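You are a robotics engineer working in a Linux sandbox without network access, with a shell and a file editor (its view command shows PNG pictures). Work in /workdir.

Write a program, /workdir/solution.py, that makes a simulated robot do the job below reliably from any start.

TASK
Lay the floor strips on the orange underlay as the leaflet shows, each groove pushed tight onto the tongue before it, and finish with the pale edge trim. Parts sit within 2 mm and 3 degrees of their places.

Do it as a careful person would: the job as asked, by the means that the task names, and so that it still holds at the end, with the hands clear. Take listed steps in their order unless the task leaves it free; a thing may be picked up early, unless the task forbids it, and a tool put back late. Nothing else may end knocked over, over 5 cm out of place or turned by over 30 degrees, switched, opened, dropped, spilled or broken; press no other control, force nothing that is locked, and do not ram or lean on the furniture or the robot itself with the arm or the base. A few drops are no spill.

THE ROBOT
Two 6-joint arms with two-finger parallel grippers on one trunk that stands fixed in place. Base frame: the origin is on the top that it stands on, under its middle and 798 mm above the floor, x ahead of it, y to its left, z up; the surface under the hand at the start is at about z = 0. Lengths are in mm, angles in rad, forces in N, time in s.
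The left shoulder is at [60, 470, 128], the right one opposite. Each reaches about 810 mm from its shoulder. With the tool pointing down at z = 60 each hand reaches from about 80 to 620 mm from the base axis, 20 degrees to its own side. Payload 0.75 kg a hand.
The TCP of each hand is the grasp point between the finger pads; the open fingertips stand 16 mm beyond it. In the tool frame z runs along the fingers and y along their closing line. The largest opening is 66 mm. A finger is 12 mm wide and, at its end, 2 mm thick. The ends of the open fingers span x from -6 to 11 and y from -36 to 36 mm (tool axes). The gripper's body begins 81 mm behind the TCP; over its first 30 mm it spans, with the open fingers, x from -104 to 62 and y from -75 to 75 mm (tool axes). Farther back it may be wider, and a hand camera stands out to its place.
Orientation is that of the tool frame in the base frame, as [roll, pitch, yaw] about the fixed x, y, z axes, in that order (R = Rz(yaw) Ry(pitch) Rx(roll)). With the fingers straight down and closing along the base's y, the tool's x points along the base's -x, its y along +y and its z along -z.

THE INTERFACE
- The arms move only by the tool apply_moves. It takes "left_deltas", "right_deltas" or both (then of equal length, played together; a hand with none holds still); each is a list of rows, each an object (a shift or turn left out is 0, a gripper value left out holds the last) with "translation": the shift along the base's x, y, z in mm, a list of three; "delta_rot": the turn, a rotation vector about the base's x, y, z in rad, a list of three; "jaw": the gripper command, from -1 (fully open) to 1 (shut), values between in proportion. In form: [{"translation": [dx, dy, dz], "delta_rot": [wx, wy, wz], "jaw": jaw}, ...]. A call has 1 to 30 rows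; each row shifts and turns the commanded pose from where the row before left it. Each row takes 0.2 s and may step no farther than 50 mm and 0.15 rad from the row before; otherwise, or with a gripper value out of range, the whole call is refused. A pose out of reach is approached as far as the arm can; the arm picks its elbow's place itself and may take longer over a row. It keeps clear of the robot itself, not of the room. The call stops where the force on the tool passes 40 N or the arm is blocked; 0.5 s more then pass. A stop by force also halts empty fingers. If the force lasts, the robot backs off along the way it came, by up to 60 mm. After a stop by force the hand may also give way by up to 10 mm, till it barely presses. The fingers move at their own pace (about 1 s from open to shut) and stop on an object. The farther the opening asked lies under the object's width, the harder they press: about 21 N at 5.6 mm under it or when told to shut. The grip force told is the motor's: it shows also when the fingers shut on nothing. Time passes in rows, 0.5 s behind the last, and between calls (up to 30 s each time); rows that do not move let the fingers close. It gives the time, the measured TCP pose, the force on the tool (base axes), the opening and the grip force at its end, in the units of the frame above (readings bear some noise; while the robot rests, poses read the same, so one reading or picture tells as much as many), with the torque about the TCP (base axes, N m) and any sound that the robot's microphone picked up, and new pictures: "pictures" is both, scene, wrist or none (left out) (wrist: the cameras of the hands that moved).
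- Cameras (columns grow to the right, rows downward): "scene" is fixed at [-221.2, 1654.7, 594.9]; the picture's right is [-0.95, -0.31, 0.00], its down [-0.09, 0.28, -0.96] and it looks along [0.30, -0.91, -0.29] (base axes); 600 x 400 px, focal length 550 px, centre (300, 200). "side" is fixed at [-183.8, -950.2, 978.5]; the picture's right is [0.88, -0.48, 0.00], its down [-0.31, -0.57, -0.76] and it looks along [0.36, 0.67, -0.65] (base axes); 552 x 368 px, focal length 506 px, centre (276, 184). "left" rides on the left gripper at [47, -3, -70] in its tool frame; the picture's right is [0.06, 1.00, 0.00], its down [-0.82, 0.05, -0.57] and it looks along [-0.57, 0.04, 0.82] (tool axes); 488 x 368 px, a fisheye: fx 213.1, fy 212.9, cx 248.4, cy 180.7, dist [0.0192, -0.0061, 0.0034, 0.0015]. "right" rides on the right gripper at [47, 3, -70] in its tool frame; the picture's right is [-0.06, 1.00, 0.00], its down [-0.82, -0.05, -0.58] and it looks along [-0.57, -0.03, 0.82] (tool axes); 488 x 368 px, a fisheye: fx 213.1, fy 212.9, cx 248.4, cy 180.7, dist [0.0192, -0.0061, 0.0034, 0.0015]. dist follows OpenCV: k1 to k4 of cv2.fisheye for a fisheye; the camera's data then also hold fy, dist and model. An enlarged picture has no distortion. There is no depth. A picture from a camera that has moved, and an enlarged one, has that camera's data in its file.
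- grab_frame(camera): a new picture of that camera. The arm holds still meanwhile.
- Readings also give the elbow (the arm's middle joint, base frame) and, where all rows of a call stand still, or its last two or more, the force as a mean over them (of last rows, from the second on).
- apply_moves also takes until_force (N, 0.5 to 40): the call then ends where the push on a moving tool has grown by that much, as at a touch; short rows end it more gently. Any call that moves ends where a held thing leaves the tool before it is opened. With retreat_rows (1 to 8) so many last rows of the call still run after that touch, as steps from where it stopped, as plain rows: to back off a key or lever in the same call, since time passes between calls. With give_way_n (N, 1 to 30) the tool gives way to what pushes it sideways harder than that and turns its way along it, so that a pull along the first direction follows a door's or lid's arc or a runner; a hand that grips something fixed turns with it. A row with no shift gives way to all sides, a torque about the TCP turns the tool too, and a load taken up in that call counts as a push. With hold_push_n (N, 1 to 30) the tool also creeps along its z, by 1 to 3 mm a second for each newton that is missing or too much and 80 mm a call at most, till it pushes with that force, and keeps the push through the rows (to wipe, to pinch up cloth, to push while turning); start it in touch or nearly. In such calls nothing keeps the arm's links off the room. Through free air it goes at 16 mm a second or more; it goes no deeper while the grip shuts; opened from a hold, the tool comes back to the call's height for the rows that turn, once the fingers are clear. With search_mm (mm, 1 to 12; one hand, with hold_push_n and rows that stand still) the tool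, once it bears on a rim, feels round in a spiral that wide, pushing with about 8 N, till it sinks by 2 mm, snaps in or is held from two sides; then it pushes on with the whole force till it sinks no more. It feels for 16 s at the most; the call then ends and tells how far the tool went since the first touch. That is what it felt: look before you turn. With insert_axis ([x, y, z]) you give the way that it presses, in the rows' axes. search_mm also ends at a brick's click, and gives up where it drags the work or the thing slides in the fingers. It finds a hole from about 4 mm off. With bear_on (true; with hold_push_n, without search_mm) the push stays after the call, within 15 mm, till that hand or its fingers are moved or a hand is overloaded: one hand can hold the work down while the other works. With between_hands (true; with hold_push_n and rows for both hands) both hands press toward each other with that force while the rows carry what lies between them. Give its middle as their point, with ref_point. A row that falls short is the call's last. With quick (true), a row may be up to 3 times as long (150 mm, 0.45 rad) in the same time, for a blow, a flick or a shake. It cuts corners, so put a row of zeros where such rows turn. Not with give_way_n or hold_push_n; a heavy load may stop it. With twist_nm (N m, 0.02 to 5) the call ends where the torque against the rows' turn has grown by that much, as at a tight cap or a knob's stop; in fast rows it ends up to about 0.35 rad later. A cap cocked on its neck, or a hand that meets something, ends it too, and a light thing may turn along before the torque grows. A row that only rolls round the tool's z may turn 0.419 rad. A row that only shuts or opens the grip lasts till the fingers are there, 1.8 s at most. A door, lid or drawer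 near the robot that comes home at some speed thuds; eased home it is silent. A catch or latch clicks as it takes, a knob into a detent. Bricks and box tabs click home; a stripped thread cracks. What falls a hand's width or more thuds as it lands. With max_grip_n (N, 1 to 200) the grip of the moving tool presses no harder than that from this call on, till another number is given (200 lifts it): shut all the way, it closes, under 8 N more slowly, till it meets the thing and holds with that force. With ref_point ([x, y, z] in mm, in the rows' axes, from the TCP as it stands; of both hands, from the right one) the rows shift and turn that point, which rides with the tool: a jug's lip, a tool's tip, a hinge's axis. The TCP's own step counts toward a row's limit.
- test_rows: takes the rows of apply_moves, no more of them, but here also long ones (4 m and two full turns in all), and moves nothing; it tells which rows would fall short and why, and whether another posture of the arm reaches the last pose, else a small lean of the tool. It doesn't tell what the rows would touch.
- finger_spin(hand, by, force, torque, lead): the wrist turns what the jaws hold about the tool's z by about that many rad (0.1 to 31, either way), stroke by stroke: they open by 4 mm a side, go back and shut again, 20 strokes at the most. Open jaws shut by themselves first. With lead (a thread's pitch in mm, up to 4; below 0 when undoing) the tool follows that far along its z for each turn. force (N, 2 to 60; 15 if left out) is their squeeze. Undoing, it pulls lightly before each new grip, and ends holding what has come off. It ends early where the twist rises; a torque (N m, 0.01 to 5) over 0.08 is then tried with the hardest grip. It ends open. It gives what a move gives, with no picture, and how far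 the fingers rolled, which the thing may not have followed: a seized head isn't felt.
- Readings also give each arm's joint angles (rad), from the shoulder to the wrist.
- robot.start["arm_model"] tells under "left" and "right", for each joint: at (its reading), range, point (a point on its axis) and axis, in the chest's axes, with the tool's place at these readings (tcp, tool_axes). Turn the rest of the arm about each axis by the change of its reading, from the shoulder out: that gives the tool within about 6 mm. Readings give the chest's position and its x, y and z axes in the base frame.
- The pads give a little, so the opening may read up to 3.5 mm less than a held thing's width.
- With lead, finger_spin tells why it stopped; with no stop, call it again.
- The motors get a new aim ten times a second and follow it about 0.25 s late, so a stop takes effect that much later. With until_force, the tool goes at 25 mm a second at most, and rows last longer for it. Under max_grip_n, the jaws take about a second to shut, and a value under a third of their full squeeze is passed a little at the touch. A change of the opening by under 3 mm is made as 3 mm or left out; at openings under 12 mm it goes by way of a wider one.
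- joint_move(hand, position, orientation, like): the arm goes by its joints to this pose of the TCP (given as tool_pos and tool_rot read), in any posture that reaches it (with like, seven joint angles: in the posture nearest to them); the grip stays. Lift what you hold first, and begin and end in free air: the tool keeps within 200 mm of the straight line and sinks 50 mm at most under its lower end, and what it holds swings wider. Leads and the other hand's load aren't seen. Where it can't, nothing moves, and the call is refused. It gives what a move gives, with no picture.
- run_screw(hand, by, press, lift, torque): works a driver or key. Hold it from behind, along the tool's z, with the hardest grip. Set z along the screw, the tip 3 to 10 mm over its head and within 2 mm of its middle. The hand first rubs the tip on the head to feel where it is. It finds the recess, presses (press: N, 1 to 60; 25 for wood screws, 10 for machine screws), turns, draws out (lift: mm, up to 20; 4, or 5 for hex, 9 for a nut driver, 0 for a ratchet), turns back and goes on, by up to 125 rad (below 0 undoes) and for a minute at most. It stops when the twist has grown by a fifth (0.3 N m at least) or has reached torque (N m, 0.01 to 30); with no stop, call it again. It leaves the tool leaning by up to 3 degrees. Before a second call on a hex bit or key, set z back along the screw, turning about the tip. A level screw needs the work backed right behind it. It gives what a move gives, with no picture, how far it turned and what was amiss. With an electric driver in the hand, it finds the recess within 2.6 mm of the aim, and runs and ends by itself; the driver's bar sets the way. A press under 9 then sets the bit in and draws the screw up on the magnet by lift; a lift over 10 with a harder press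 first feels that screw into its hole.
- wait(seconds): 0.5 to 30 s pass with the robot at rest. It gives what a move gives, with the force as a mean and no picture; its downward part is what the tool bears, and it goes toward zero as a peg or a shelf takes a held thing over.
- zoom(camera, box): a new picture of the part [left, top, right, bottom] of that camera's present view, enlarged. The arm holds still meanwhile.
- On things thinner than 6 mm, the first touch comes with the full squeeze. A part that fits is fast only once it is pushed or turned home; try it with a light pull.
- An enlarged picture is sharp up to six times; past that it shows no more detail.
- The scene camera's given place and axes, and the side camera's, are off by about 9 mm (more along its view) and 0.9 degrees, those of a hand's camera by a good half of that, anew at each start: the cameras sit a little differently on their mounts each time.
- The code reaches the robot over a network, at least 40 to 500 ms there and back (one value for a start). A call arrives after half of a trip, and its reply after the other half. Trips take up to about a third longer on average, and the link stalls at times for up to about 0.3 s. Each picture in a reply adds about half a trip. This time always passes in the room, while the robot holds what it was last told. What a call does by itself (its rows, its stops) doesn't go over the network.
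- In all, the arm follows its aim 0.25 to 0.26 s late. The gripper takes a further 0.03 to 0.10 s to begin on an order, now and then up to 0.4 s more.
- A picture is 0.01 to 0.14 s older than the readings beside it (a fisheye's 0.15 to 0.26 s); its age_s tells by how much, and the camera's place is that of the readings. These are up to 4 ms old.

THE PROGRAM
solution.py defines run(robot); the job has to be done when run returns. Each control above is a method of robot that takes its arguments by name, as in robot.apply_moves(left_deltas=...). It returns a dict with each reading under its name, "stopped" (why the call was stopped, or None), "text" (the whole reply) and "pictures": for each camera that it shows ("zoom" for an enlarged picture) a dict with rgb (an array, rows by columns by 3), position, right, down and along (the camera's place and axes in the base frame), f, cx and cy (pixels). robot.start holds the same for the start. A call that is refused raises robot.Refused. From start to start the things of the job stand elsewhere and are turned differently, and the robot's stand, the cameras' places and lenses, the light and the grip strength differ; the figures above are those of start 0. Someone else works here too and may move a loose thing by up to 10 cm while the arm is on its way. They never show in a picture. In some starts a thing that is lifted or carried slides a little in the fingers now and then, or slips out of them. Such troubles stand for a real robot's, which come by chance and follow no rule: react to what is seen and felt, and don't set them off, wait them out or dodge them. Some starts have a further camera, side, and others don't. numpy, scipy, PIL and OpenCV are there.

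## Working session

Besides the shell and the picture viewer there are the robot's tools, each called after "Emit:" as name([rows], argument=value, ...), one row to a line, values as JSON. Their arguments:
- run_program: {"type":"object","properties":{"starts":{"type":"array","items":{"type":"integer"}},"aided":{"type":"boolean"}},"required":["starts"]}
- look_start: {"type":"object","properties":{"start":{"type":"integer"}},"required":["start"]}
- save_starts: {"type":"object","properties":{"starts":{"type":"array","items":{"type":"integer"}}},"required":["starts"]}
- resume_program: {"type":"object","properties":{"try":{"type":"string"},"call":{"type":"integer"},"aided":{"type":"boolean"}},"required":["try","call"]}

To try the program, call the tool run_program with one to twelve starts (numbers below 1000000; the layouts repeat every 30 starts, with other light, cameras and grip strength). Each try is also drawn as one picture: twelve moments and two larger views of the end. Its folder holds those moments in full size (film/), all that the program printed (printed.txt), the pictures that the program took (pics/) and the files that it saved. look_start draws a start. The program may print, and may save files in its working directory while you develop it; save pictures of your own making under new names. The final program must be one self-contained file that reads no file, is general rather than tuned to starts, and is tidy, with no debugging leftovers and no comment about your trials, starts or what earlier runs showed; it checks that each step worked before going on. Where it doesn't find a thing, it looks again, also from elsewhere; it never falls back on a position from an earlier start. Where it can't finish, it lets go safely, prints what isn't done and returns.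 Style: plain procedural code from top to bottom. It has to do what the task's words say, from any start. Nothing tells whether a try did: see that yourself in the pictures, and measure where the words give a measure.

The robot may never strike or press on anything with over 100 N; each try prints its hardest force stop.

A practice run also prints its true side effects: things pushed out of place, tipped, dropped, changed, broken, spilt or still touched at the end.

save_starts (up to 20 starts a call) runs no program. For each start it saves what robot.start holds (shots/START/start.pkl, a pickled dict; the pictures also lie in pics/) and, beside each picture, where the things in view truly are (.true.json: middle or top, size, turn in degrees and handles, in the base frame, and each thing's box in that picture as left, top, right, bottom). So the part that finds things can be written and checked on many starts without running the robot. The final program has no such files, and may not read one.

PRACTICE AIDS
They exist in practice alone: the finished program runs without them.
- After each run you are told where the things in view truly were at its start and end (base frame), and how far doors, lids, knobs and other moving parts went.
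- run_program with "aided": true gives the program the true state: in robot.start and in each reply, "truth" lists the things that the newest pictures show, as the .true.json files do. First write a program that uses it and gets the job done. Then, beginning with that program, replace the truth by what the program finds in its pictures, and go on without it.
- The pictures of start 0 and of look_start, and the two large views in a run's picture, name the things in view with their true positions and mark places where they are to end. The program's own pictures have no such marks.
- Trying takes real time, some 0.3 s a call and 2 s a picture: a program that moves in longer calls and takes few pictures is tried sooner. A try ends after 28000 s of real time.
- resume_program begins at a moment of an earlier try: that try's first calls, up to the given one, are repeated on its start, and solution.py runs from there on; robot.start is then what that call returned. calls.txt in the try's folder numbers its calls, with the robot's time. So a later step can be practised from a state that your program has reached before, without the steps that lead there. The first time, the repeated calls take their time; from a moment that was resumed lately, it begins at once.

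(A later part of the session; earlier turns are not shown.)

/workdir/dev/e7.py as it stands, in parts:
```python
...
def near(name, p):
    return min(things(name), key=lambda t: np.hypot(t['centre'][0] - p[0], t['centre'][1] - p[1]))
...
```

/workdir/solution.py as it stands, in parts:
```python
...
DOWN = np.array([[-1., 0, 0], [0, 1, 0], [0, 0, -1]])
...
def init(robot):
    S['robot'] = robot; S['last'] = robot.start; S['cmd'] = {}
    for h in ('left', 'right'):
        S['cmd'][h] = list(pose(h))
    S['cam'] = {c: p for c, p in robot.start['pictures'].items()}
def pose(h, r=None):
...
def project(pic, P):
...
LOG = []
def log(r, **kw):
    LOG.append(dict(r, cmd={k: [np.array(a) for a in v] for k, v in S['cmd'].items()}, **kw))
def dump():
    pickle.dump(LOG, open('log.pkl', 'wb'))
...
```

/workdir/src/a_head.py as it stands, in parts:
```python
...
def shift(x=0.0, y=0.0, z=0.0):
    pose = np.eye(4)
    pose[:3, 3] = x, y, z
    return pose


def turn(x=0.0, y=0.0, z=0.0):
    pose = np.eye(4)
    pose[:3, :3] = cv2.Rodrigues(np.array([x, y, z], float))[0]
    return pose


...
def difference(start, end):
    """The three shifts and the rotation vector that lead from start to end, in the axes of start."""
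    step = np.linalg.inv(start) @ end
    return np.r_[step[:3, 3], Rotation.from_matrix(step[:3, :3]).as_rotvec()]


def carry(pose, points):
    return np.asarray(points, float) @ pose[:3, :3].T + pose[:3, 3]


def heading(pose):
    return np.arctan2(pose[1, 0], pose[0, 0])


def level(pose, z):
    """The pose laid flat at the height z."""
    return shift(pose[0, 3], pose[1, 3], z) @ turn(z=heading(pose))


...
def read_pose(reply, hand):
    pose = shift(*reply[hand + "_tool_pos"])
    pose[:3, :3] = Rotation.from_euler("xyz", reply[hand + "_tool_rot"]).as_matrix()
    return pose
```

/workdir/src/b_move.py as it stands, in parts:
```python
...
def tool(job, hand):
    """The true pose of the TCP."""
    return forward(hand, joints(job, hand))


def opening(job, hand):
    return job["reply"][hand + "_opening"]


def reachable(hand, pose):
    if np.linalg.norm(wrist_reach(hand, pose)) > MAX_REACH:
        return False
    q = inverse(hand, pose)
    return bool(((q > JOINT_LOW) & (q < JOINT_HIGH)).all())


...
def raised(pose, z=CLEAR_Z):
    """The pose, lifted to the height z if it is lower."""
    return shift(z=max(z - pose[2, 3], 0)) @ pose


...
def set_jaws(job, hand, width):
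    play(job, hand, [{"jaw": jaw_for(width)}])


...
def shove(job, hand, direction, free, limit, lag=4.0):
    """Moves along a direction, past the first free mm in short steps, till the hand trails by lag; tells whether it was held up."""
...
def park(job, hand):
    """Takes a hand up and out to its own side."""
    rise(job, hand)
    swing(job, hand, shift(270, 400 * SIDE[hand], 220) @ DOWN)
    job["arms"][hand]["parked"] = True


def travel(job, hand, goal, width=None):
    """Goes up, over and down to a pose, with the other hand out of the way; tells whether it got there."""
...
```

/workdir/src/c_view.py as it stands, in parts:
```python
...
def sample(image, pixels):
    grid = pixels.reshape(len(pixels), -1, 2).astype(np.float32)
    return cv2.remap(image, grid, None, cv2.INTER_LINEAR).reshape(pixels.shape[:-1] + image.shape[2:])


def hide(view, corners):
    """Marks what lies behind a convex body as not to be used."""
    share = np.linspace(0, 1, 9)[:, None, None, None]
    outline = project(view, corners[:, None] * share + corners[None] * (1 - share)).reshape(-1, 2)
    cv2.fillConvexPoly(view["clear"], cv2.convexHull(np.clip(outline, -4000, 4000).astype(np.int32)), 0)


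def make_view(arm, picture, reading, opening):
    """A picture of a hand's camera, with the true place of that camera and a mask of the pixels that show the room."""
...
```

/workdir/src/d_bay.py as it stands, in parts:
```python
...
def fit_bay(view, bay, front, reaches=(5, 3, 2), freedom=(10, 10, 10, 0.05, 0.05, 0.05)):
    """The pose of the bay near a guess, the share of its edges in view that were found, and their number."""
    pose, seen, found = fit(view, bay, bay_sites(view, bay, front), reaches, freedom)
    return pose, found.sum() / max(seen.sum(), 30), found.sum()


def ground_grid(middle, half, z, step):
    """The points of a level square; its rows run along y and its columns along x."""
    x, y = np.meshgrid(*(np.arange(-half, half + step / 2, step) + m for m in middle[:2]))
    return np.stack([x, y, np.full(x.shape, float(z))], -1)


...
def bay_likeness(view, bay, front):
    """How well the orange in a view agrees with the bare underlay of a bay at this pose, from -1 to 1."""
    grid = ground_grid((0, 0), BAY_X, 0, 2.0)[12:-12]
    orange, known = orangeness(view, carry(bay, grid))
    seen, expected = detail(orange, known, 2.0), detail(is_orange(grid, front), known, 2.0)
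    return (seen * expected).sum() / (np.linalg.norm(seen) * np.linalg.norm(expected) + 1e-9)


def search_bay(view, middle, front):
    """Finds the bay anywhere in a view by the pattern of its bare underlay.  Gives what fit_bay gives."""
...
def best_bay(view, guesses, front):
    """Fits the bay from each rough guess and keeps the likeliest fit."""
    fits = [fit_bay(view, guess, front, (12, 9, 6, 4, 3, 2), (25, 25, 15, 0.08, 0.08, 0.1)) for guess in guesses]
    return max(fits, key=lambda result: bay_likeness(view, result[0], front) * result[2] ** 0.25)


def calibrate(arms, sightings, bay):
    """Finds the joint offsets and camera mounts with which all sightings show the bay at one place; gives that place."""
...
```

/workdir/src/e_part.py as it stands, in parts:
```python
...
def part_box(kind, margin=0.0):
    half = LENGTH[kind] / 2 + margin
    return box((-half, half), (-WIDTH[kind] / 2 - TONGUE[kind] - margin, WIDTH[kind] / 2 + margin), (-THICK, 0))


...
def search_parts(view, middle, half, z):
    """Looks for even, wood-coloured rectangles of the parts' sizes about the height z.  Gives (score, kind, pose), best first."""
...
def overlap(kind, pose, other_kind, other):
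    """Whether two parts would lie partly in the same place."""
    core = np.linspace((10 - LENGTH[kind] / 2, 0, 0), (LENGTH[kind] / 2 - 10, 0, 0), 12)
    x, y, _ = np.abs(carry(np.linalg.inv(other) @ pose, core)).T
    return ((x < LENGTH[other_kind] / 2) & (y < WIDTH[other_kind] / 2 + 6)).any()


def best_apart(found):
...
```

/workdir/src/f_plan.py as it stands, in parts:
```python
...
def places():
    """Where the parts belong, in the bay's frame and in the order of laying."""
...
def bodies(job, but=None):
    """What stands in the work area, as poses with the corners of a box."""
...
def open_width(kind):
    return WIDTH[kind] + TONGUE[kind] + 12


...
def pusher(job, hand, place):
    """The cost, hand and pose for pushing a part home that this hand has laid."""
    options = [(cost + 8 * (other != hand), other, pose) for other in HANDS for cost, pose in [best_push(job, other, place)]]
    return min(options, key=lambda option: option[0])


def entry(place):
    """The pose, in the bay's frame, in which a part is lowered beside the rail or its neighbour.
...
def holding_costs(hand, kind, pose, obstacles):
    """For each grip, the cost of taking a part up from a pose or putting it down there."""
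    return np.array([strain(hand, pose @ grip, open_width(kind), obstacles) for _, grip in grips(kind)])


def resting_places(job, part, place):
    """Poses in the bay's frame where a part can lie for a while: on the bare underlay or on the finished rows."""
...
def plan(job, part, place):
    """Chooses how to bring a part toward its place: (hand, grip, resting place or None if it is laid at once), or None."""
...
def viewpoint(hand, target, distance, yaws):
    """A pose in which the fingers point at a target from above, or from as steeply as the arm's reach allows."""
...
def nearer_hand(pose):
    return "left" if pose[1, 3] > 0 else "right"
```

```bash
cd /workdir && cat > src/g_look.py <<'EOF'
# ---------------------------------------------------------------- looking round

def look(job, hand):
    picture = job["robot"].grab_frame(camera=hand)["pictures"][hand]
    return make_view(job["arms"][hand], picture, read_pose(job["reply"], hand), opening(job, hand))


def look_at(job, hand, target, distance, yaws):
    """Takes a picture of a point from about that distance, or None if the hand can't get there."""
    pose = viewpoint(hand, np.array(target, float), distance, yaws)
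    return look(job, hand) if pose is not None and travel(job, hand, pose, 66) else None


def enlarge(job, hand, view, points):
    """An enlarged picture of the part of a view in which the points lie."""
    pixels = project(view, points)
    size = view["picture"]["rgb"].shape[1::-1]
    low = np.clip(pixels.min(0), 0, np.subtract(size, 40))
    frame = np.r_[low, np.clip(pixels.max(0), low + 40, size)].round().astype(int).tolist()
    picture = job["robot"].zoom(camera=hand, box=frame)["pictures"]["zoom"]
    return make_view(job["arms"][hand], picture, read_pose(job["reply"], hand), opening(job, hand))


def find_bay(job, hand, front, near):
    """Looks for the bay from above, from several places if need be.  Gives the view and the pose that it shows, or None."""
    for x, y, yaw in ((0, 0, 0), (60, 60, 0.8), (-50, 0, -0.8), (40, -70, 1.6), (0, 120, -1.6)):
        view = look_at(job, hand, (near[0] + x, near[1] + y * SIDE[hand], UNDERLAY_Z), 210, [yaw * SIDE[hand]])
        if view:
            pose, share, _ = search_bay(view, near, front)
            if share > 0.6 and bay_likeness(view, pose, front) > 0.55:
                return view, pose
    return None


def measure_bay(job):
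    """Looks at the empty bay in many postures of both arms, to learn its place and the errors of the arms' readings."""
    front, sightings = places()[0]["front"], []
    for hand in HANDS:
        found = find_bay(job, hand, front, (330, 0) if job["bay"] is None else job["bay"][:2, 3])
        if not found:
            return False
        sightings.append((hand, *found))
        job["bay"] = calibrate(job["arms"], sightings, found[1])
        for x, y, distance, yaw in ((-20, 10, 100, 1.3), (50, 50, 90, 0.5), (-60, 30, 100, -0.5), (30, 40, 110, -1.6), (40, 50, 130, -2.6)):
            view = look_at(job, hand, job["bay"][:3, 3] + (x, y * SIDE[hand], 0), distance, [yaw * SIDE[hand]])
            if view:
                pose, share, _ = best_bay(view, [job["bay"] @ shift(*way) for way in ((0, 0), (-10, 0), (10, 0), (0, 10), (0, -10))], front)
                if share > 0.6 and bay_likeness(view, pose, front) > 0.6:
                    sightings.append((hand, view, pose))
                    job["bay"] = calibrate(job["arms"], sightings, job["bay"])
    return True


def follow_bay(job, view, place):
    """Corrects the bay's pose by a view; tells whether the view bears that pose out."""
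    view = dict(view, clear=view["clear"].copy())
    for pose, corners in bodies(job)[5:]:
        hide(view, carry(pose, corners))
    pose, share, _ = fit_bay(view, job["bay"], place["front"], (5, 3, 2), (4, 4, 1, 0.006, 0.006, 0.02))
    if share > 0.5:
        job["bay"] = level(pose, UNDERLAY_Z)
    return share > 0.5


def in_bay(job, pose):
    return bool((np.abs(difference(job["bay"], pose)[:2]) < (BAY_X, BAY_Y)).all())


def sighted_parts(job, view, middle, half):
    """The loose parts that a view shows round a point."""
    found = [entry for entry in search_parts(view, middle, half, BOARD_Z + THICK - 2) if not in_bay(job, entry[2])]
    if np.linalg.norm(view["tool"][:2, 3] - job["bay"][:2, 3]) < 200:
        found += [entry for entry in search_parts(view, middle, half, UNDERLAY_Z + THICK + 5) if in_bay(job, entry[2])]
    fixed = [("trim", job["bay"] @ shift(0, STARTER_Y + 14, THICK))] + [(place["kind"], job["bay"] @ place["pose"]) for place in job["laid"]]
    return [(score, kind, pose) for score, kind, pose in found if score > 0.6 and is_wood(view, kind, pose)
            and not any(overlap(kind, pose, *other) and pose[2, 3] < other[1][2, 3] + 7 for other in fixed)]


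def note_parts(job, found):
    """Adds newly sighted parts to the list of loose ones."""
    for score, kind, pose in best_apart(found):
        if not any(overlap(kind, pose, part["kind"], part["pose"]) for part in job["loose"]):
            job["loose"].append({"kind": kind, "pose": pose, "score": score, "sided": False})


def survey(job, hand):
    """Looks over one side of the work area, each time in another way, and lists its loose parts afresh."""
    spots = [[(300, 350, 0), (400, 350, 0), (500, 350, 0)],
             [(330, 60, 1.6), (380, 200, 1.6), (400, 340, 1.6), (400, 480, 1.6)],
             [(220, 250, 0.6), (450, 130, -0.6), (520, 320, 0.6), (400, 520, -0.6), (250, 450, 0)]][job["arms"][hand]["surveys"] % 3]
    job["arms"][hand]["surveys"] += 1
    found = []
    for x, y, yaw in spots:
        target = x, y * SIDE[hand] + job["bay"][1, 3] / 2
        view = look_at(job, hand, (*target, BOARD_Z), 235, [yaw * -SIDE[hand]])
        found += sighted_parts(job, view, target, 300) if view else []
    job["loose"] = [part for part in job["loose"] if nearer_hand(part["pose"]) != hand]
    note_parts(job, found)


def examine(job, part):
    """Looks at a part from close by, to confirm it and to see which side has the groove; tells whether both are known."""
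    kind, hand = part["kind"], nearer_hand(part["pose"])
    for _ in range(3):
        yaw = heading(part["pose"])
        view = look_at(job, hand, part["pose"][:3, 3], 120 if kind == "trim" else 75, [yaw, yaw + np.pi])
        job["loose"] = [other for other in job["loose"] if other is not part]
        if not view:
            return False
        found = sighted_parts(job, view, part["pose"][:2, 3], 220)
        pose, score = fit_part(view, kind, part["pose"])
        found = best_apart(found + [(score, kind, pose)] * bool(score > 0.8))
        same = [entry for entry in found if entry[1] == kind and np.linalg.norm((entry[2] - part["pose"])[:2, 3]) < 115
                and not any(overlap(*entry[1:], other["kind"], other["pose"]) for other in job["loose"])]
        if not same:
            note_parts(job, found)
            return False
        score, _, pose = min(same, key=lambda entry: np.linalg.norm((entry[2] - part["pose"])[:2, 3]))
        moved = np.linalg.norm((pose - part["pose"])[:2, 3])
        part.update(pose=fit_part(view, kind, pose, (3, 2, 1.5), (8, 8, 8, 0.15, 0.15, 0.15))[0], score=score)
        job["loose"].append(part)
        note_parts(job, [entry for entry in found if entry[0] > 0.8])
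        if moved < 22:
            side = groove_side(job, hand, view, part)
            part.update(pose=part["pose"] @ turn(z=np.pi * (side < 0)), sided=side != 0)
            return part["sided"]
    return False


EOF
cat > src/h_work.py <<'EOF'
# ---------------------------------------------------------------- handling a part

def holds(job, hand, kind):
    return abs(opening(job, hand) - (WIDTH[kind] + TONGUE[kind] - 1)) < 3.5


def pick(job, hand, part, grip):
    """Takes a part up.  Gives the pose of the TCP in the part's frame, or None if the hand is empty."""
    kind = part["kind"]
    if not travel(job, hand, shift(z=THICK + 12) @ part["pose"] @ grip, open_width(kind)):
        return None
    pose, score = fit_part(look(job, hand), kind, part["pose"], freedom=(3, 4, 3, 0.03, 0.03, 0.06))
    if score < 0.55 or np.abs(difference(part["pose"], pose)[:3]).max() > 7:
        return None
    goal = pose @ grip
    if abs(difference(tool(job, hand), goal)[1]) > 2.5:
        move(job, hand, shift(z=THICK + 6) @ goal)
    if not move(job, hand, goal, 8) or tool(job, hand)[2, 3] > goal[2, 3] + 5:
        return None
    if tool(job, hand)[2, 3] > goal[2, 3] + 1.5:
        move(job, hand, shift(z=goal[2, 3] - tool(job, hand)[2, 3]) @ goal, touching=True)
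    set_jaws(job, hand, 0)
    if not holds(job, hand, kind):
        set_jaws(job, hand, open_width(kind))
        return None
    x, _, z, _, pitch, _ = difference(pose, tool(job, hand) @ np.linalg.inv(grip))
    return shift(x, 0, z) @ turn(y=pitch) @ grip


def hover(job, hand, kind, grip, target):
    """Carries a part to above a pose in the bay and looks at it there.  Gives the view and the grip as it now is, or None."""
    if not travel(job, hand, raised(job["bay"] @ target @ grip)) or not holds(job, hand, kind):
        return None
    view = look(job, hand)
    pose, score = fit_part(view, kind, view["tool"] @ np.linalg.inv(grip), (9, 6, 4, 2.5, 1.5), (6, 2, 1.5, 0.02, 0.06, 0.02))
    hide(view, carry(pose, part_box(kind, 2)))
    return view, np.linalg.inv(pose) @ view["tool"] if score > 0.45 else grip


def release(job, hand, kind, grip):
    """Lets go of a part and lifts the hand off it.  Gives the pose in which it was left."""
    pose = tool(job, hand) @ np.linalg.inv(grip)
    set_jaws(job, hand, open_width(kind) - 4)
    move(job, hand, shift(z=30) @ tool(job, hand), 12)
    return pose


def rest(job, hand, kind, grip, spot):
    """Lowers the held part onto a resting place; tells whether it is still held there."""
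    goal = job["bay"] @ spot @ grip
    return move(job, hand, shift(z=8) @ goal, 15) and move(job, hand, shift(z=-1.5) @ goal, 5, touching=True) and holds(job, hand, kind)


def insert(job, hand, place, grip):
    """Lowers the held part into its row and slides it up to the rail or its neighbour; tells whether it lies flat there."""
    bay, kind = job["bay"], place["kind"]
    for _ in range(3):
        goal = bay @ entry(place) @ grip
        if not (move(job, hand, shift(z=16) @ goal, 15) and move(job, hand, goal, 6) and holds(job, hand, kind)):
            return False
        if tool(job, hand)[2, 3] < goal[2, 3] + 4 and shove(job, hand, -bay[:3, 0], 6, 17):
            pressed = difference(bay @ place["pose"], job["arms"][hand]["goal"] @ np.linalg.inv(grip))[0]
            move(job, hand, bay @ place["pose"] @ shift(pressed + 1, -SET_BACK, -2.5) @ grip, 4, touching=True)
            x, _, z, _, _, _ = difference(bay @ place["pose"], tool(job, hand) @ np.linalg.inv(grip))
            if z < 2.5 and abs(x) < 7:
                return holds(job, hand, kind)
        move(job, hand, shift(z=20) @ tool(job, hand))
    return False


def lies_in_row(job, hand, place, part):
    """Looks whether a part that was just let go lies flat before its place."""
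    move(job, hand, raised(tool(job, hand)), width=66)
    view = look(job, hand)
    part["pose"], score = fit_part(view, part["kind"], job["bay"] @ place["pose"] @ shift(-1, -SET_BACK), freedom=(4, 4, 3, 0.03, 0.06, 0.06))
    x, y, z, _, pitch, yaw = difference(job["bay"] @ place["pose"], part["pose"])
    return score > 0.5 and abs(x) < 4 and abs(y + SET_BACK) < 7 and z + abs(pitch) * LENGTH[part["kind"]] / 2 < 6 and abs(yaw) < 0.1


def push_home(job, hand, place, part):
    """Pushes a part's groove onto the tongue before it with the shut fingers, till the seam is seen to be tight."""
    _, hand, touch = pusher(job, hand, place)
    gap = -difference(job["bay"] @ place["pose"], part["pose"])[1]
    for lag in (4.0, 6.0, 8.0):
        start = job["bay"] @ place["pose"] @ shift(y=-gap - 7) @ touch
        if travel(job, hand, shift(z=22) @ start, 0) and move(job, hand, start, 8):
            if abs(tool(job, hand)[2, 3] - start[2, 3]) > 1.5:
                move(job, hand, start)
            shove(job, hand, job["bay"][:3, 1], gap + 5, gap + 14, lag)
            move(job, hand, shift(*-5 * job["bay"][:3, 1]) @ tool(job, hand))
        gap = seam_gap(job, hand, place)
        if gap < 1.0:
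            return True
    return False


def lay(job, place):
    """Fetches a part of the right kind and lays it in a place; tells whether it ended there."""
    kind, doubts = place["kind"], []
    for _ in range(16):
        stock = [part for part in job["loose"] if part["kind"] == kind]
        costs = [min(holding_costs(hand, kind, part["pose"], bodies(job, part)).min() for hand in HANDS) - 20 * part["score"]
                 - 100 * in_bay(job, part["pose"]) + 60 * sum(np.linalg.norm((part["pose"] - pose)[:2, 3]) < 20 for pose in doubts) for part in stock]
        if not stock or min(costs) > 90:
            doubts = doubts[::2]
            survey(job, min(HANDS, key=lambda hand: job["arms"][hand]["surveys"]))
            continue
        part = stock[np.argmin(costs)]
        route = plan(job, part, place) if part["sided"] or examine(job, part) else None
        grip = route and pick(job, route[0], part, route[1])
        if grip is None:
            doubts.append(part["pose"])
            part["sided"] = False
            continue
        hand, _, spot = route
        job["loose"] = [other for other in job["loose"] if other is not part]
        seen = hover(job, hand, kind, grip, entry(place) if spot is None else spot)
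        if seen:
            view, grip = seen
            follow_bay(job, view, place)
        placed = seen and (insert(job, hand, place, grip) if spot is None else rest(job, hand, kind, grip, spot))
        if not placed and holds(job, hand, kind):
            spot = resting_places(job, part, place)[0]
            placed = hover(job, hand, kind, grip, spot) and rest(job, hand, kind, grip, spot)
        pose = release(job, hand, kind, grip)
        part.update(pose=level(pose, UNDERLAY_Z + spot[2, 3] if placed and spot is not None else UNDERLAY_Z + THICK), sided=bool(placed))
        if placed and spot is None and lies_in_row(job, hand, place, part):
            return push_home(job, hand, place, part)
        job["loose"].append(part)
    return False


def run(robot):
    job = {"robot": robot, "reply": robot.start, "bay": None, "loose": [], "laid": [], "arms": {}}
    for hand in HANDS:
        job["arms"][hand] = {"hand": hand, "offsets": np.zeros(6), "mount_error": np.eye(4), "lead": np.zeros((2, 6)), "surveys": 0,
                             "command": read_pose(robot.start, hand), "goal": read_pose(robot.start, hand), "known": False, "parked": False}
    if measure_bay(job):
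        for hand in HANDS[::-1]:
            survey(job, hand)
        for place in places():
            if not lay(job, place):
                break
            job["laid"].append(place)
    for hand in HANDS:
        park(job, hand)
    for place in places()[len(job["laid"]):]:
        print(f"Not done: the {place['kind']} part of row {place['row']} is not in its place.")
EOF
cat >> src/e_part.py <<'EOF'
def is_wood(view, kind, pose):
    """Whether the top of a part has the colour of wood, rather than of red paint or grey board."""
    pixels = project(view, carry(pose, ground_grid((0, 0), 9, 0, 3) * (LENGTH[kind] / 30, 1, 1)))
    shown = sample(view["clear"], pixels) > 0
    if not shown.any():
        return False
    red, green, blue = np.median(np.log(sample(view["image"], pixels)[shown] + 12), axis=0)
    return green - blue > max(0.35 * (red - green), 0.05)


EOF
cat > dev/hook_log.py <<'EOF'


# ======================= development only
import pickle, time, traceback
OUT = open('out.txt', 'w'); LOG = []; DEV = {}
np.set_printoptions(precision=1, suppress=True, linewidth=200)
def say(*a): print('t%.0f' % DEV['job']['reply']['t'] if 'job' in DEV else '', *a, file=OUT, flush=True)
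def six(d): return np.array(d) * [1, 1, 1, 57.3, 57.3, 57.3]
def short(x):
    if isinstance(x, np.ndarray) and x.shape == (4, 4): return '[%.1f %.1f %.1f y%.0f]' % (*x[:3, 3], np.degrees(heading(x)))
    if isinstance(x, dict): return '{%s %s}' % (x.get('kind', ''), short(x['pose']) if 'pose' in x else '')
    if isinstance(x, (tuple, list)): return '(' + ' '.join(short(y) for y in x[:4]) + ')'
    if isinstance(x, float): return '%.2f' % x
    return str(x)
def pack(view):
    v = {k: x for k, x in view.items() if k not in ('image', 'clear')}
    v['picture'] = dict(view['picture'], rgb=cv2.imencode('.png', view['picture']['rgb'])[1]); v['clear'] = cv2.imencode('.png', view['clear'])[1]
    return v
def record(tag, view, **kw):
    job = DEV['job']
    LOG.append(dict(tag=tag, view=pack(view), t=job['reply']['t'], bay=job['bay'], laid=len(job['laid']), truth=DEV.get('truth'), call=DEV['calls'], **kw))
def trace(name):
    f = globals()[name]
    def g(*a, **k):
        DEV['job'] = a[0]; DEV.setdefault('stack', []).append(name)
        r = f(*a, **k); DEV['stack'].pop()
        say(' ' * len(DEV['stack']) + name, *[short(x) for x in a[1:]], '->', short(r), '#%d' % DEV['calls']); return r
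    globals()[name] = g
for name in 'find_bay measure_bay survey examine plan pick hover rest insert lies_in_row push_home lay'.split(): trace(name)
_look, _enlarge, _move, _play, _fit_part, _follow_bay, _survey, _run = look, enlarge, move, play, fit_part, follow_bay, survey, run
def look(job, hand):
    v = _look(job, hand); record(DEV['stack'][-1] if DEV['stack'] else '', v, hand=hand); return v
def enlarge(job, hand, view, points):
    v = _enlarge(job, hand, view, points); record('zoom', v, hand=hand); return v
def play(job, hand, rows):
    ok = _play(job, hand, rows)
    if not ok: say('   STOP', job['reply']['stopped'], [l for l in job['reply']['text'].split('\n') if 'reach' in l])
    return ok
def move(job, hand, goal, step=35.0, touching=False, width=None):
    ok = _move(job, hand, goal, step, touching, width)
    if DEV['stack'] and DEV['stack'][-1] in ('pick', 'insert', 'push_home', 'rest') and goal[2, 3] < 80:
        e = (tool(job, hand) - goal)[:3, 3]
        if DEV['stack'][-1] != 'pick': e = e @ job['bay'][:3, :3]
        say('      .', hand[0], 'T' if touching else 'f', goal[:3, 3], 'err', e, six(difference(goal, tool(job, hand)))[3:], 'F', np.array(job['reply'][hand + '_wrist_force']) @ job['bay'][:3, :3], 'op', opening(job, hand))
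    return ok
def fit_part(view, kind, pose, *a, **k):
    r = _fit_part(view, kind, pose, *a, **k)
    if DEV['stack'] and DEV['stack'][-1] in ('pick', 'hover', 'lies_in_row'):
        say('     fit', six(difference(pose, r[0])), '%.2f' % r[1]); LOG[-1].update(kind=kind, guess=pose, pose=r[0])
    return r
def follow_bay(job, view, place):
    b = job['bay']; r = _follow_bay(job, view, place); say('     bay', six(difference(b, job['bay']))[[0, 1, 5]], r); return r
def survey(job, hand):
    _survey(job, hand); say('   loose', *['%s%.2f(%d,%d,%d)' % (p['kind'][0], p['score'], *p['pose'][:3, 3]) for p in job['loose']])
class Spy:
    def __init__(self, robot): self.robot = robot; self.start = robot.start; self.Refused = robot.Refused; DEV['calls'] = 0
    def __getattr__(self, name):
        def call(**k):
            r = getattr(self.robot, name)(**k); DEV['calls'] += 1
            if r.get('truth') is not None and name == 'grab_frame': DEV['truth'] = r['truth']
            return r
        return call
def run(robot):
    try: _run(Spy(robot))
    except Exception: say(traceback.format_exc()); print(traceback.format_exc()[-600:])
    say('END'); pickle.dump(LOG, open('log.pkl', 'wb'))
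EOF
cat > dev/hook_aid.py <<'EOF'
def true_part(part):
    c = [t for t in DEV['truth'] if ('trim' if part['kind'] == 'trim' else part['kind'] + ' floor') in t['name']]
    return min(c, key=lambda t: np.linalg.norm(np.array(t['centre'][:2]) - part['pose'][:2, 3]))
def groove_side(job, hand, view, part):
    t = true_part(part); side = 1 if np.cos(np.radians(t['yaw'] - 90) - heading(part['pose'])) > 0 else -1
    LOG[-1].update(kind=part['kind'], pose=part['pose'], side=side)
    if part['kind'] != 'trim':
        enlarge(job, hand, view, carry(part['pose'], box((-42, 42), (-42, 42), (0,)))); LOG[-1].update(tag='tongue', kind=part['kind'], pose=part['pose'], side=side)
    else:
        for s in (-1, 1):
            for slant in (0.65, 0.9):
                poses = [part['pose'] @ shift(0, s * 120 * np.sin(slant), 120 * np.cos(slant) - 55) @ turn(x=-s * r) @ turn(z=w) @ DOWN for r in (0.2, 0, -0.2) for w in (0, np.pi)]
                poses = [raised(p, 95) for p in poses]; poses = [p for p in poses if reachable(hand, p)]
                if poses and travel(job, hand, poses[0]):
                    v = look(job, hand); LOG[-1].update(tag='flank', kind='trim', pose=part['pose'], side=side, s=s)
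                    enlarge(job, hand, v, carry(part['pose'], box((-45, 45), (-25, 25), (-20, 5)))); LOG[-1].update(tag='flankzoom', kind='trim', pose=part['pose'], side=side, s=s)
    return side
def seam_gap(job, hand, place):
    home = job['bay'] @ place['pose']; yaw = heading(home)
    view = look_at(job, hand, home[:3, 3], 65, [yaw, yaw + np.pi]); follow_bay(job, view, place)
    LOG[-1].update(tag='seam', place=place)
    t = true_part(dict(kind=place['kind'], pose=home)); b = [x for x in DEV['truth'] if 'bay' in x['name']][0]
    enlarge(job, hand, view, carry(job['bay'] @ place['pose'], box((-40, 40), (-35, 35), (0,)))); LOG[-1].update(tag='seamzoom', place=place)
    d = carry(np.linalg.inv(shift(*b['centre'][:2], 32) @ turn(z=np.radians(b['yaw']))), t['centre']) - place['pose'][:3, 3] + (0, TONGUE[place['kind']] / 2, 7.5)
    say('     TRUE off', d, 'yaw', (t['yaw'] - 90 - b['yaw'] + 180) % 360 - 180, 'tilt', t['tilt'], 'bay', b['centre'], b['yaw'])
    return max(-d[1] - 1.2, 0)
EOF
cat > dev/build.sh <<'EOF'
#!/bin/bash
cd /workdir; cat src/[a-h]_*.py "$@" > solution.py; python3 -m py_compile solution.py && wc -l solution.py; rm -rf __pycache__
EOF
chmod +x dev/build.sh; dev/build.sh dev/hook_log.py dev/hook_aid.py
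```

```text
1115 solution.py
```

Emit:
run_program(starts=[2,4], aided=true)

```text
start 2: the program ran to its end; ended at 958 s after 634 calls; force stops 0; side effects: none; picture: runs/015_start2/film.png
truly, at the start (base frame, mm): sample bay middle [351.0, -30.0, 36.0], turned -90.0 degrees; long floor strip middle [290.0, -243.0, 17.0], turned -92.0 degrees; long floor strip middle [290.0, -323.0, 17.0], turned -89.0 degrees; short floor strip middle [326.0, 257.0, 17.0], turned 56.0 degrees; long floor strip middle [279.0, -462.0, 16.0], turned 5.0 degrees; short floor strip middle [470.0, 248.0, 17.0], turned -70.0 degrees; long floor strip middle [460.0, -243.0, 17.0], turned -89.0 degrees; long floor strip middle [460.0, -323.0, 17.0], turned -92.0 degrees; short floor strip middle [446.0, 424.0, 13.0], turned 105.0 degrees; long floor strip middle [528.0, -472.0, 14.0], turned -97.0 degrees; short floor strip middle [285.0, 391.0, 17.0], turned -38.0 degrees; pale edge trim middle [365.0, 175.0, 17.0], turned -90.0 degrees; grey work board middle [495.0, -30.0, 5.0], turned -90.0 degrees; leaflet middle [684.0, -30.0, 142.0], turned -90.0 degrees
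truly, at the end (base frame, mm): sample bay middle [351.0, -28.0, 36.0], turned -90.0 degrees; long floor strip middle [331.0, -119.0, 47.0], turned 90.0 degrees; long floor strip middle [357.0, -28.0, 53.0], turned 1.0 degrees; short floor strip middle [374.0, 78.0, 40.0], turned 0.0 degrees; long floor strip middle [419.0, 43.0, 40.0], turned 0.0 degrees; short floor strip middle [470.0, 248.0, 17.0], turned -70.0 degrees; long floor strip middle [419.0, -97.0, 40.0], turned 0.0 degrees; long floor strip middle [516.0, -388.0, 17.0], turned -91.0 degrees; short floor strip middle [446.0, 424.0, 13.0], turned 105.0 degrees; long floor strip middle [528.0, -472.0, 14.0], turned -97.0 degrees; short floor strip middle [285.0, 391.0, 17.0], turned -38.0 degrees; pale edge trim middle [365.0, 175.0, 17.0], turned -90.0 degrees
Not done: the long part of row 2 is not in its place.
Not done: the short part of row 2 is not in its place.
Not done: the long part of row 3 is not in its place.
Not done: the long part of row 3 is not in its place.
Not done: the short part of row 4 is not in its place.
Not done: the long part of row 4 is not in its place.
Not done: the short part of row 4 is not in its place.
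Not done: the trim part of row 5 is not in its place.

start 4: the program ran to its end; ended at 802 s after 666 calls; force stops 0; side effects: none; picture: runs/015_start4/film.png
truly, at the start (base frame, mm): sample bay middle [375.0, -10.0, 36.0], turned -5.0 degrees; long floor strip middle [290.0, -243.0, 17.0], turned -92.0 degrees; long floor strip middle [290.0, -323.0, 17.0], turned -89.0 degrees; short floor strip middle [295.0, 257.0, 17.0], turned -92.0 degrees; long floor strip middle [292.0, -463.0, 16.0], turned 171.0 degrees; short floor strip middle [478.0, 392.0, 17.0], turned -27.0 degrees; long floor strip middle [460.0, -243.0, 17.0], turned -89.0 degrees; long floor strip middle [460.0, -323.0, 17.0], turned -92.0 degrees; short floor strip middle [493.0, 243.0, 17.0], turned 58.0 degrees; long floor strip middle [485.0, -470.0, 15.0], turned 47.0 degrees; short floor strip middle [371.0, 434.0, 9.0], turned 116.0 degrees; pale edge trim middle [365.0, 175.0, 17.0], turned -90.0 degrees; grey work board middle [495.0, -30.0, 5.0], turned -90.0 degrees; leaflet middle [684.0, -30.0, 142.0], turned -90.0 degrees
truly, at the end (base frame, mm): sample bay middle [374.0, -9.0, 36.0], turned -5.0 degrees; long floor strip middle [289.0, -247.0, 17.0], turned -98.0 degrees; long floor strip middle [375.0, 13.0, 40.0], turned 86.0 degrees; short floor strip middle [295.0, 257.0, 17.0], turned -92.0 degrees; long floor strip middle [288.0, -87.0, 40.0], turned 176.0 degrees; short floor strip middle [270.0, 20.0, 40.0], turned 86.0 degrees; long floor strip middle [450.0, 53.0, 40.0], turned 85.0 degrees; long floor strip middle [460.0, -319.0, 17.0], turned -91.0 degrees; short floor strip middle [481.0, 4.0, 40.0], turned 85.0 degrees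; long floor strip middle [309.0, 64.0, 40.0], turned 85.0 degrees; short floor strip middle [371.0, 434.0, 9.0], turned 116.0 degrees; pale edge trim middle [365.0, 175.0, 17.0], turned -90.0 degrees
Not done: the long part of row 3 is not in its place.
Not done: the long part of row 3 is not in its place.
Not done: the short part of row 4 is not in its place.
Not done: the long part of row 4 is not in its place.
Not done: the short part of row 4 is not in its place.
Not done: the trim part of row 5 is not in its place.
```

```bash
cd /workdir; head -130 runs/015_start2/out.txt | cut -c1-190
```

```text
t6  find_bay right 87.00 (330 0) -> ({ } [353.4 -23.2 35.8 y-91]) #4
t29  find_bay left 87.00 [350.1 -27.6] -> ({ } [350.6 -12.9 28.3 y-88]) #17
t46 measure_bay -> True #27
t56 survey left -> None #33
t56    loose s1.00(329,260,21) s1.00(450,426,19) s1.00(473,244,20) s0.92(291,390,22) t0.81(370,148,20) t0.80(366,176,22)
t65 survey right -> None #40
t65    loose s1.00(329,260,21) s1.00(450,426,19) s1.00(473,244,20) s0.92(291,390,22) t0.81(370,148,20) t0.80(366,176,22) l1.00(278,-462,24) l1.00(460,-248,24) l0.93(460,-329,23) l0.92(290,-2
t69  examine {long [278.4 -465.8 27.8 y-86]} -> True #43
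t69  plan {long [278.4 -465.8 27.8 y-86]} {long [-70.0 69.5 15.0 y0]} -> (right [4.7 -2.5 2.5 y180] None) #43
t77       . r f [ 276.3 -471.    56.8] err [0.5 0.7 0.6] [ 0.1 -0.   0.4] F [ 0.6 -0.6  2.4] op 62.0
t77      fit [ 2.2 -0.5 -1.4  0.6 -0.1 -0. ] 1.00
t80       . r f [ 275.9 -473.    28.1] err [-0.6  0.4 -1.1] [ 0.1  0.  -0.1] F [-0.3  0.3  2.6] op 62.0
t81  pick right {long [278.4 -465.8 27.8 y-86]} [4.7 -2.5 2.5 y180] -> [4.5 -2.5 1.1 y180] #48
t87      fit [-4.6 -0.8  2.  -0.1 -2.  -0.6] 0.66
t87  hover right long [4.5 -2.5 1.1 y180] [-64.0 51.5 17.5 y0] -> ({ } [9.1 -1.6 -1.2 y-179]) #51
t87      bay [ 0.8 -1.8 -0. ] True
t89       . r f [400.5  22.   64.3] err [ 0.4 -1.9 -4.2] [ 0.  -0.1  0.2] F [-6.2  4.3  0.5] op 48.9
t90       . r f [400.5  22.   48.3] err [-0.9 -1.   1. ] [ 0.2 -0.1  0.3] F [ 3.8 -2.8  5.1] op 49.0
t92       . r T [400.6  28.   48.3] err [1.  1.4 0.8] [-0.1 -0.1  0.2] F [ 8.8 -5.9  0.4] op 49.0
t93       . r T [400.6  30.5  48.3] err [0.2 0.5 1. ] [-0.1 -0.2  0.2] F [ 9.  -6.3 -0.6] op 49.0
t94       . r T [400.7  33.   48.3] err [0.1 0.6 1. ] [-0.1 -0.3  0.2] F [ 8.9 -6.5 -1.2] op 49.0
t94       . r T [400.7  35.5  48.3] err [2.3 0.8 0.8] [-0.1 -0.8  0.1] F [14.1 -8.8  0. ] op 49.0
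t95       . r T [400.8  38.   48.3] err [4.7 1.  0.8] [ 0.  -0.8  0.2] F [ 16.6 -10.    1.9] op 49.0
t97       . r T [400.7  37.   43.3] err [3.3 1.5 5.5] [-0.1 -0.4  0.6] F [ 5.5 -0.5 12.8] op 49.0
t98       . r f [402.2  33.7  68.7] err [ 1.4 -1.9 -0.1] [ 0.3 -0.1  0. ] F [-0.   0.2 -4.4] op 49.0
t99       . r f [400.5  22.   64.3] err [ 0.9 -3.5 -4.4] [ 0.  -0.6 -0.1] F [-9.6  6.5 -0.6] op 49.0
t101       . r f [400.5  22.   48.3] err [ 0.6 -0.2  0.3] [0.2 0.3 0.2] F [-2.   2.3 11. ] op 49.0
t102       . r T [400.6  28.   48.3] err [0.7 1.1 1.1] [-0.  -0.2  0.2] F [ 7.5 -5.9 -0.2] op 49.0
t103       . r T [400.6  30.5  48.3] err [0.8 0.4 1.3] [-0.  -0.2  0.2] F [ 7.7 -7.  -1.2] op 49.0
t104       . r T [400.7  33.   48.3] err [0.3 0.9 1.1] [-0.  -0.2  0.2] F [ 8.  -5.7 -0.4] op 49.0
t105       . r T [400.7  35.5  48.3] err [2.1 1.3 0.6] [ 0.1 -0.4  0.1] F [12.6 -8.   0.3] op 49.0
t106       . r T [400.8  38.   48.3] err [4.4 1.8 0.5] [ 0.3 -0.8  0.1] F [17.7 -9.7  0.8] op 49.0
t107       . r T [400.8  40.5  48.3] err [6.8 2.2 0.6] [ 0.4 -1.2  0.1] F [ 23.1 -12.3   2.5] op 49.0
t108       . r T [400.8  39.5  43.3] err [5.4 2.6 5.3] [ 0.2 -0.7 -0. ] F [ 8.9 -2.5 13.5] op 49.0
t109       . r f [403.3  34.1  68.6] err [ 2.2  0.2 -3. ] [ 0.1 -0.1 -0.1] F [-0.8  0.7 -3.3] op 49.0
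t110       . r f [400.5  22.   64.3] err [ 2.2  0.8 -5.7] [ 0.3 -0.6 -0.2] F [-9.8  6.7 -1.5] op 49.0
t111       . r f [400.5  22.   48.3] err [-0.1  1.1  0.2] [-0.1  0.1 -0.1] F [-1.9  3.5 12. ] op 49.0
t113       . r T [400.6  28.   48.3] err [0.4 0.6 1.7] [ 0.2 -0.2  0.1] F [ 8.5 -6.2 -0.4] op 49.0
t114       . r T [400.6  30.5  48.3] err [0.2 0.9 1.5] [ 0.2 -0.3  0.2] F [ 7.9 -6.3 -1.2] op 49.0
t114       . r T [400.7  33.   48.3] err [-0.5  0.1  0.9] [ 0.2 -0.2  0.1] F [ 9.1 -5.9 -0.9] op 49.0
t116       . r T [400.7  35.5  48.3] err [1.4 1.1 1.5] [ 0.2 -0.7  0.2] F [ 8.7 -6.2 -1.3] op 49.0
t116       . r T [400.8  38.   48.3] err [3.7 1.9 0.8] [ 0.3 -0.9  0.3] F [ 19.  -10.1   1.6] op 49.0
t117       . r T [400.8  40.5  48.3] err [6.2 2.6 0.6] [ 0.3 -1.3  0.2] F [ 24.3 -13.6   3.1] op 49.0
t119       . r T [400.8  39.5  43.3] err [4.9 2.9 5.4] [-0.1 -0.7  0.1] F [ 7.  -0.7 12.7] op 49.0
t120       . r f [403.6  34.6  68.6] err [ 0.4 -0.1  0.1] [ 0.1 -0.2  0.1] F [-0.   0.4 -3.5] op 49.0
t120  insert right {long [-70.0 69.5 15.0 y0]} [9.1 -1.6 -1.2 y-179] -> False #80
t125      fit [-0.1 -0.1  0.  -0.5 -2.  -0.1] 0.75
t125  hover right long [9.1 -1.6 -1.2 y-179] [-80.0 -90.0 15.0 y90] -> ({ } [9.1 -1.5 -1.6 y-179]) #83
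t127       . r f [270.1  47.6  53.8] err [ 3.5 -2.6 -1. ] [0.4 0.1 0.1] F [10.4 -4.5 -0.3] op 49.0
t128       . r T [270.1  47.6  44.3] err [ 1.1 -1.9  4.3] [-0.6  0.3 -0.3] F [-5.9  4.4 13.6] op 49.0
t128  rest right long [9.1 -1.6 -1.2 y-179] [-80.0 -90.0 15.0 y90] -> True #85
t132  plan {long [259.2 48.3 47.0 y-1]} {long [-70.0 69.5 15.0 y0]} -> (left [-2.4 -2.5 2.4 y180] None) #87
t140       . l f [256.7  45.8  76.4] err [-2.4  2.3 -0. ] [-0.1  0.1  0.2] F [0.3 0.2 1.8] op 62.0
t140      fit [ 2.1  0.4  1.6  0.2 -0.9  0.8] 0.91
t142       . l f [258.8  46.2  50.9] err [-0.9 -0.6  2. ] [0.2 0.2 0.1] F [-0.6 -1.1  9.4] op 61.8
t143       . l T [258.8  46.2  48.9] err [-0.8 -1.1  4.3] [0.5 0.2 0.1] F [ 0.5 -2.7 17.5] op 62.4
t145  pick left {long [259.2 48.3 47.0 y-1]} [-2.4 -2.5 2.4 y180] -> [-2.1 -2.5 4.4 y180] #95
t150      fit [ 0.4  0.1 -0.4 -0.2 -0.2  0.3] 0.83
t150  hover left long [-2.1 -2.5 4.4 y180] [-64.0 51.5 17.5 y0] -> ({ } [-2.6 -2.6 4.8 y180]) #98
t150      bay [-1.2  0.  -0.1] True
t152       . l f [399.9  34.8  70.3] err [ 0.3  1.  -3.3] [ 0.2  0.1 -0.1] F [1.6 1.7 1.7] op 49.1
t154       . l f [399.9  34.8  54.3] err [-0.   0.6 -1.7] [0.1 0.1 0.1] F [2.1 1.9 3. ] op 49.1
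t155       . l T [400.   40.8  54.3] err [-1.6  0.  -2.4] [ 0.   0.  -0.1] F [ 7.8  6.5 -0.5] op 49.1
t156       . l T [400.   43.3  54.3] err [-0.4 -1.  -1.8] [ 0.  -0.2  0.1] F [ 8.8  8.  -0.9] op 49.1
t157       . l T [400.1  45.8  54.3] err [ 2.  -1.7 -1.1] [-0.1 -0.6  0.1] F [11.6  9.2 -1.5] op 49.1
t158       . l T [400.1  48.3  54.3] err [ 4.5 -2.4 -0.6] [-0.2 -0.9  0.4] F [13.9  9.5 -2.2] op 49.1
t159       . l T [400.1  47.3  49.3] err [ 3.7 -2.8  3. ] [-0.1 -0.9 -0. ] F [4.5 1.5 3.7] op 49.1
t159  insert left {long [-70.0 69.5 15.0 y0]} [-2.6 -2.6 4.8 y180] -> True #105
t163      fit [ 0.  -2.2  0.2  0.2  0.1  0.2] 0.96
t163  lies_in_row left {long [-70.0 69.5 15.0 y0]} {long [400.4 39.2 47.2 y-91]} -> True #109
t166       . l f [361.   38.9  73.5] err [0.6 0.3 0.3] [-0.1 -0.2  0.2] F [ 1.4 -0.6  1.7] op 0.0
t168       . l f [361.   38.9  51.5] err [0.6 0.2 0.7] [0.  0.1 0. ] F [0.9 0.7 2.4] op 0.0
t170       . l T [386.2  38.5  51.5] err [0.1 0.3 3.2] [-0.  -0.1  0. ] F [-8.3 -7.5  0.9] op 0.0
t170       . l T [388.7  38.4  51.5] err [0.9 1.2 3.5] [-0.1 -0.1  0. ] F [-7.3 -7.4  0.1] op 0.0
t172       . l T [391.2  38.4  51.5] err [ 1.8 -0.   3.5] [-0.  0. -0.] F [-8.1 -8.   0.2] op 0.0
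t172       . l T [393.7  38.3  51.5] err [ 1.9 -2.1  3.4] [-0.   0.   0.2] F [-9.2 -9.1  1.2] op 0.0
t173       . l T [396.2  38.3  51.5] err [ 1.9 -4.5  3.4] [0.2 0.1 0.3] F [ -8.7 -12.2   1. ] op 0.0
t175       . l f [386.7  36.5  54.9] err [-0.7  1.5 -3.8] [0.1 0.3 0. ] F [8.4 8.3 0.6] op 0.0
t178      bay [-0.   0.9  0.2] True
t178      TRUE off [0.  0.  0.5] yaw 0.0 tilt 0 bay [351.0, -30.0, 36.0] -90.0
t178  push_home left {long [-70.0 69.5 15.0 y0]} {long [400.4 39.2 47.2 y-91]} -> True #122
t178 lay {long [-70.0 69.5 15.0 y0]} -> True #122
t187  examine {long [458.8 -247.9 25.9 y-179]} -> True #126
t187  plan {long [458.8 -247.9 25.9 y-179]} {long [70.0 69.5 15.0 y0]} -> (right [-0.0 -2.5 2.0 y180] None) #126
t191       . r f [ 458.8 -245.4   54.9] err [0.3 0.7 0.1] [ 0.2  0.1 -0.3] F [0.2 0.6 3. ] op 62.0
t191      fit [ 0.2  0.  -0.4  0.  -0.6  0. ] 1.00
t193       . r f [ 458.6 -245.4   27.5] err [ 0.5  1.1 -0.1] [0.  0.4 0. ] F [-0.   1.3  2.3] op 62.0
t195  pick right {long [458.8 -247.9 25.9 y-179]} [-0.0 -2.5 2.0 y180] -> [-0.5 -2.5 0.7 y180] #131
t206      fit [ 2.  -0.4  1.7 -0.   2.2  0.7] 0.64
t206  hover right long [-0.5 -2.5 0.7 y180] [76.0 51.5 23.8 y0] -> ({ } [-2.5 -2.1 -1.1 y179]) #135
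t206      bay [-0.2  1.6 -0.3] True
t208       . r f [ 400.2 -105.3   70.6] err [-1.1  2.4  0.2] [-0.   0.2  0.1] F [ 5.8 -5.5 -1.2] op 49.0
t209       . r f [ 400.2 -105.3   54.6] err [ 0.2  1.  -0.2] [-0.2  0.1  0.2] F [-1.2  2.6  3.4] op 49.0
t210       . r T [400.3 -99.3  54.6] err [-0.  -0.1  1.8] [-0.  -0.2  0.1] F [ 5.4 -4.1 -0.6] op 49.0
t211       . r T [400.4 -96.8  54.6] err [ 1.9 -0.1  1.8] [-0.  -0.1  0.1] F [ 7.7 -5.5 -0.4] op 49.0
t212       . r T [400.4 -94.3  54.6] err [4.3 0.6 2. ] [ 0.1 -0.4  0.1] F [12.5 -7.1  0.1] op 49.0
t214       . r T [400.4 -95.2  43.4] err [3.8 2.3 6.2] [ 0.  -0.3 -0.3] F [-2.3  2.9  3.5] op 49.0
t215       . r f [402.7 -99.   69.6] err [ 0.6 -0.3  2.2] [-0.1  0.4  0. ] F [-2.2  1.2 -4.1] op 49.0
t216       . r f [ 400.2 -105.3   70.6] err [2.  1.4 2.4] [-0.   0.2 -0. ] F [ 4.4 -4.6 -1.6] op 49.0
t218       . r f [ 400.2 -105.3   54.6] err [ 0.6  2.3 -0.8] [ 0.3 -0.2 -0.1] F [-0.9  0.8  6.2] op 49.0
t219       . r T [400.3 -99.3  54.6] err [-0.2  0.3  0.5] [-0.  -0.  -0.1] F [ 6.3 -5.3 -1.1] op 49.0
t220       . r T [400.4 -96.8  54.6] err [1.7 0.  1.1] [ 0.3 -0.3 -0.1] F [11.4 -6.6 -0.5] op 49.0
t220       . r T [400.4 -94.3  54.6] err [4.  1.  0.4] [ 0.4 -0.6 -0.2] F [13.5 -8.4  0.1] op 49.0
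t221       . r T [400.5 -91.8  54.6] err [ 6.1  1.9 -0.2] [ 0.5 -1.  -0.2] F [16.8 -8.3  0.2] op 49.0
t223       . r T [400.5 -92.7  43.4] err [5.3 3.  6.3] [ 0.  -0.5 -0.3] F [0.5 1.1 6.2] op 49.0
t224       . r f [403.4 -98.   69.7] err [-1.   2.6  3.8] [-0.  -0.1 -0.2] F [-0.   1.8 -4.6] op 49.0
t225       . r f [ 400.2 -105.3   70.6] err [ 0.2 -0.5  1.1] [-0.  -0.3 -0. ] F [-6.8  6.8 -2. ] op 49.0
t227       . r f [ 400.2 -105.3   54.6] err [ 0.1 -1.4 -0.6] [ 0.1 -0.3  0.1] F [-1.2  0.8  3.5] op 49.0
t228       . r T [400.3 -99.3  54.6] err [-0.2 -0.8  1.6] [ 0.1 -0.   0.1] F [ 6.2 -6.3 -1.5] op 49.0
t229       . r T [400.4 -96.8  54.6] err [ 1.1 -0.5  2.3] [ 0.1 -0.3  0.1] F [ 4.8 -2.   2.3] op 49.0
t230       . r T [400.4 -94.3  54.6] err [3.2 0.3 1.8] [-0.  -0.4  0.2] F [11.2 -5.8  0.7] op 49.0
t231       . r T [400.5 -91.8  54.6] err [5.6 1.2 0.7] [ 0.1 -0.6  0.1] F [15.5 -7.7  0.9] op 49.0
t232       . r T [400.5 -92.7  43.4] err [5.2 2.3 6.7] [-0.2 -0.4 -0.2] F [1.7 0.7 6.2] op 49.0
t233       . r f [402.7 -97.9  70.1] err [-1.   1.4  1.1] [-0.2  0.3  0.1] F [-0.5  0.7 -5.2] op 48.9
t233  insert right {long [70.0 69.5 15.0 y0]} [-2.5 -2.1 -1.1 y179] -> False #158
t238      fit [ 0.  -0.2 -0.5  0.5  2.6  0.8] 0.72
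t238  hover right long [-2.5 -2.1 -1.1 y179] [-80.0 -90.0 15.0 y90] -> ({ } [-2.6 -1.9 -0.7 y179]) #161
t240       . r f [261.5  49.2  53.9] err [ 2.   0.  -1.3] [0.3 0.  0.1] F [-1.   1.4  1.6] op 48.9
t241       . r T [261.5  49.2  44.4] err [ 1.4 -0.1  5.5] [ 0.  -0.1  0.2] F [-1.4  0.4 16. ] op 49.0
t241  rest right long [-2.5 -2.1 -1.1 y179] [-80.0 -90.0 15.0 y90] -> True #163
t245  plan {long [263.9 49.7 47.0 y-1]} {long [70.0 69.5 15.0 y0]} -> (right [-0.0 -2.5 2.0 y180] None) #165
t249       . r f [263.8  47.2  76. ] err [-2.   0.3 -2.8] [ 0.4  0.2 -0.2] F [-1.6  1.   2.5] op 62.0
t249      fit [-0.6  0.8  1.5 -0.3  0.2 -0.2] 0.81
t251       . r f [263.3  48.   50.5] err [-0.6  0.8 -0.3] [ 0.2  0.1 -0.1] F [-2.9  1.1  2.4] op 62.0
t252  pick right {long [263.9 49.7 47.0 y-1]} [-0.0 -2.5 2.0 y180] -> [-0.5 -2.5 1.4 y180] #171
t258      fit [ 2.8 -0.2  2.1  0.2  2.1  0.6] 0.73
t258  hover right long [-0.5 -2.5 1.4 y180] [76.0 51.5 23.8 y0] -> ({ } [-3.3 -2.2 -0.8 y179]) #174
t258      bay [-0.3  0.8  0. ] True
t260       . r f [ 400.9 -104.1   70.8] err [-3.6  2.3  2.1] [-0.3  0.6  0.1] F [ 5.7 -5.5 -1.9] op 48.9
t261       . r f [ 400.9 -104.1   54.8] err [-0.5  0.4  1.2] [-0.3  0.2  0. ] F [-0.6  0.4  3.5] op 48.9
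```

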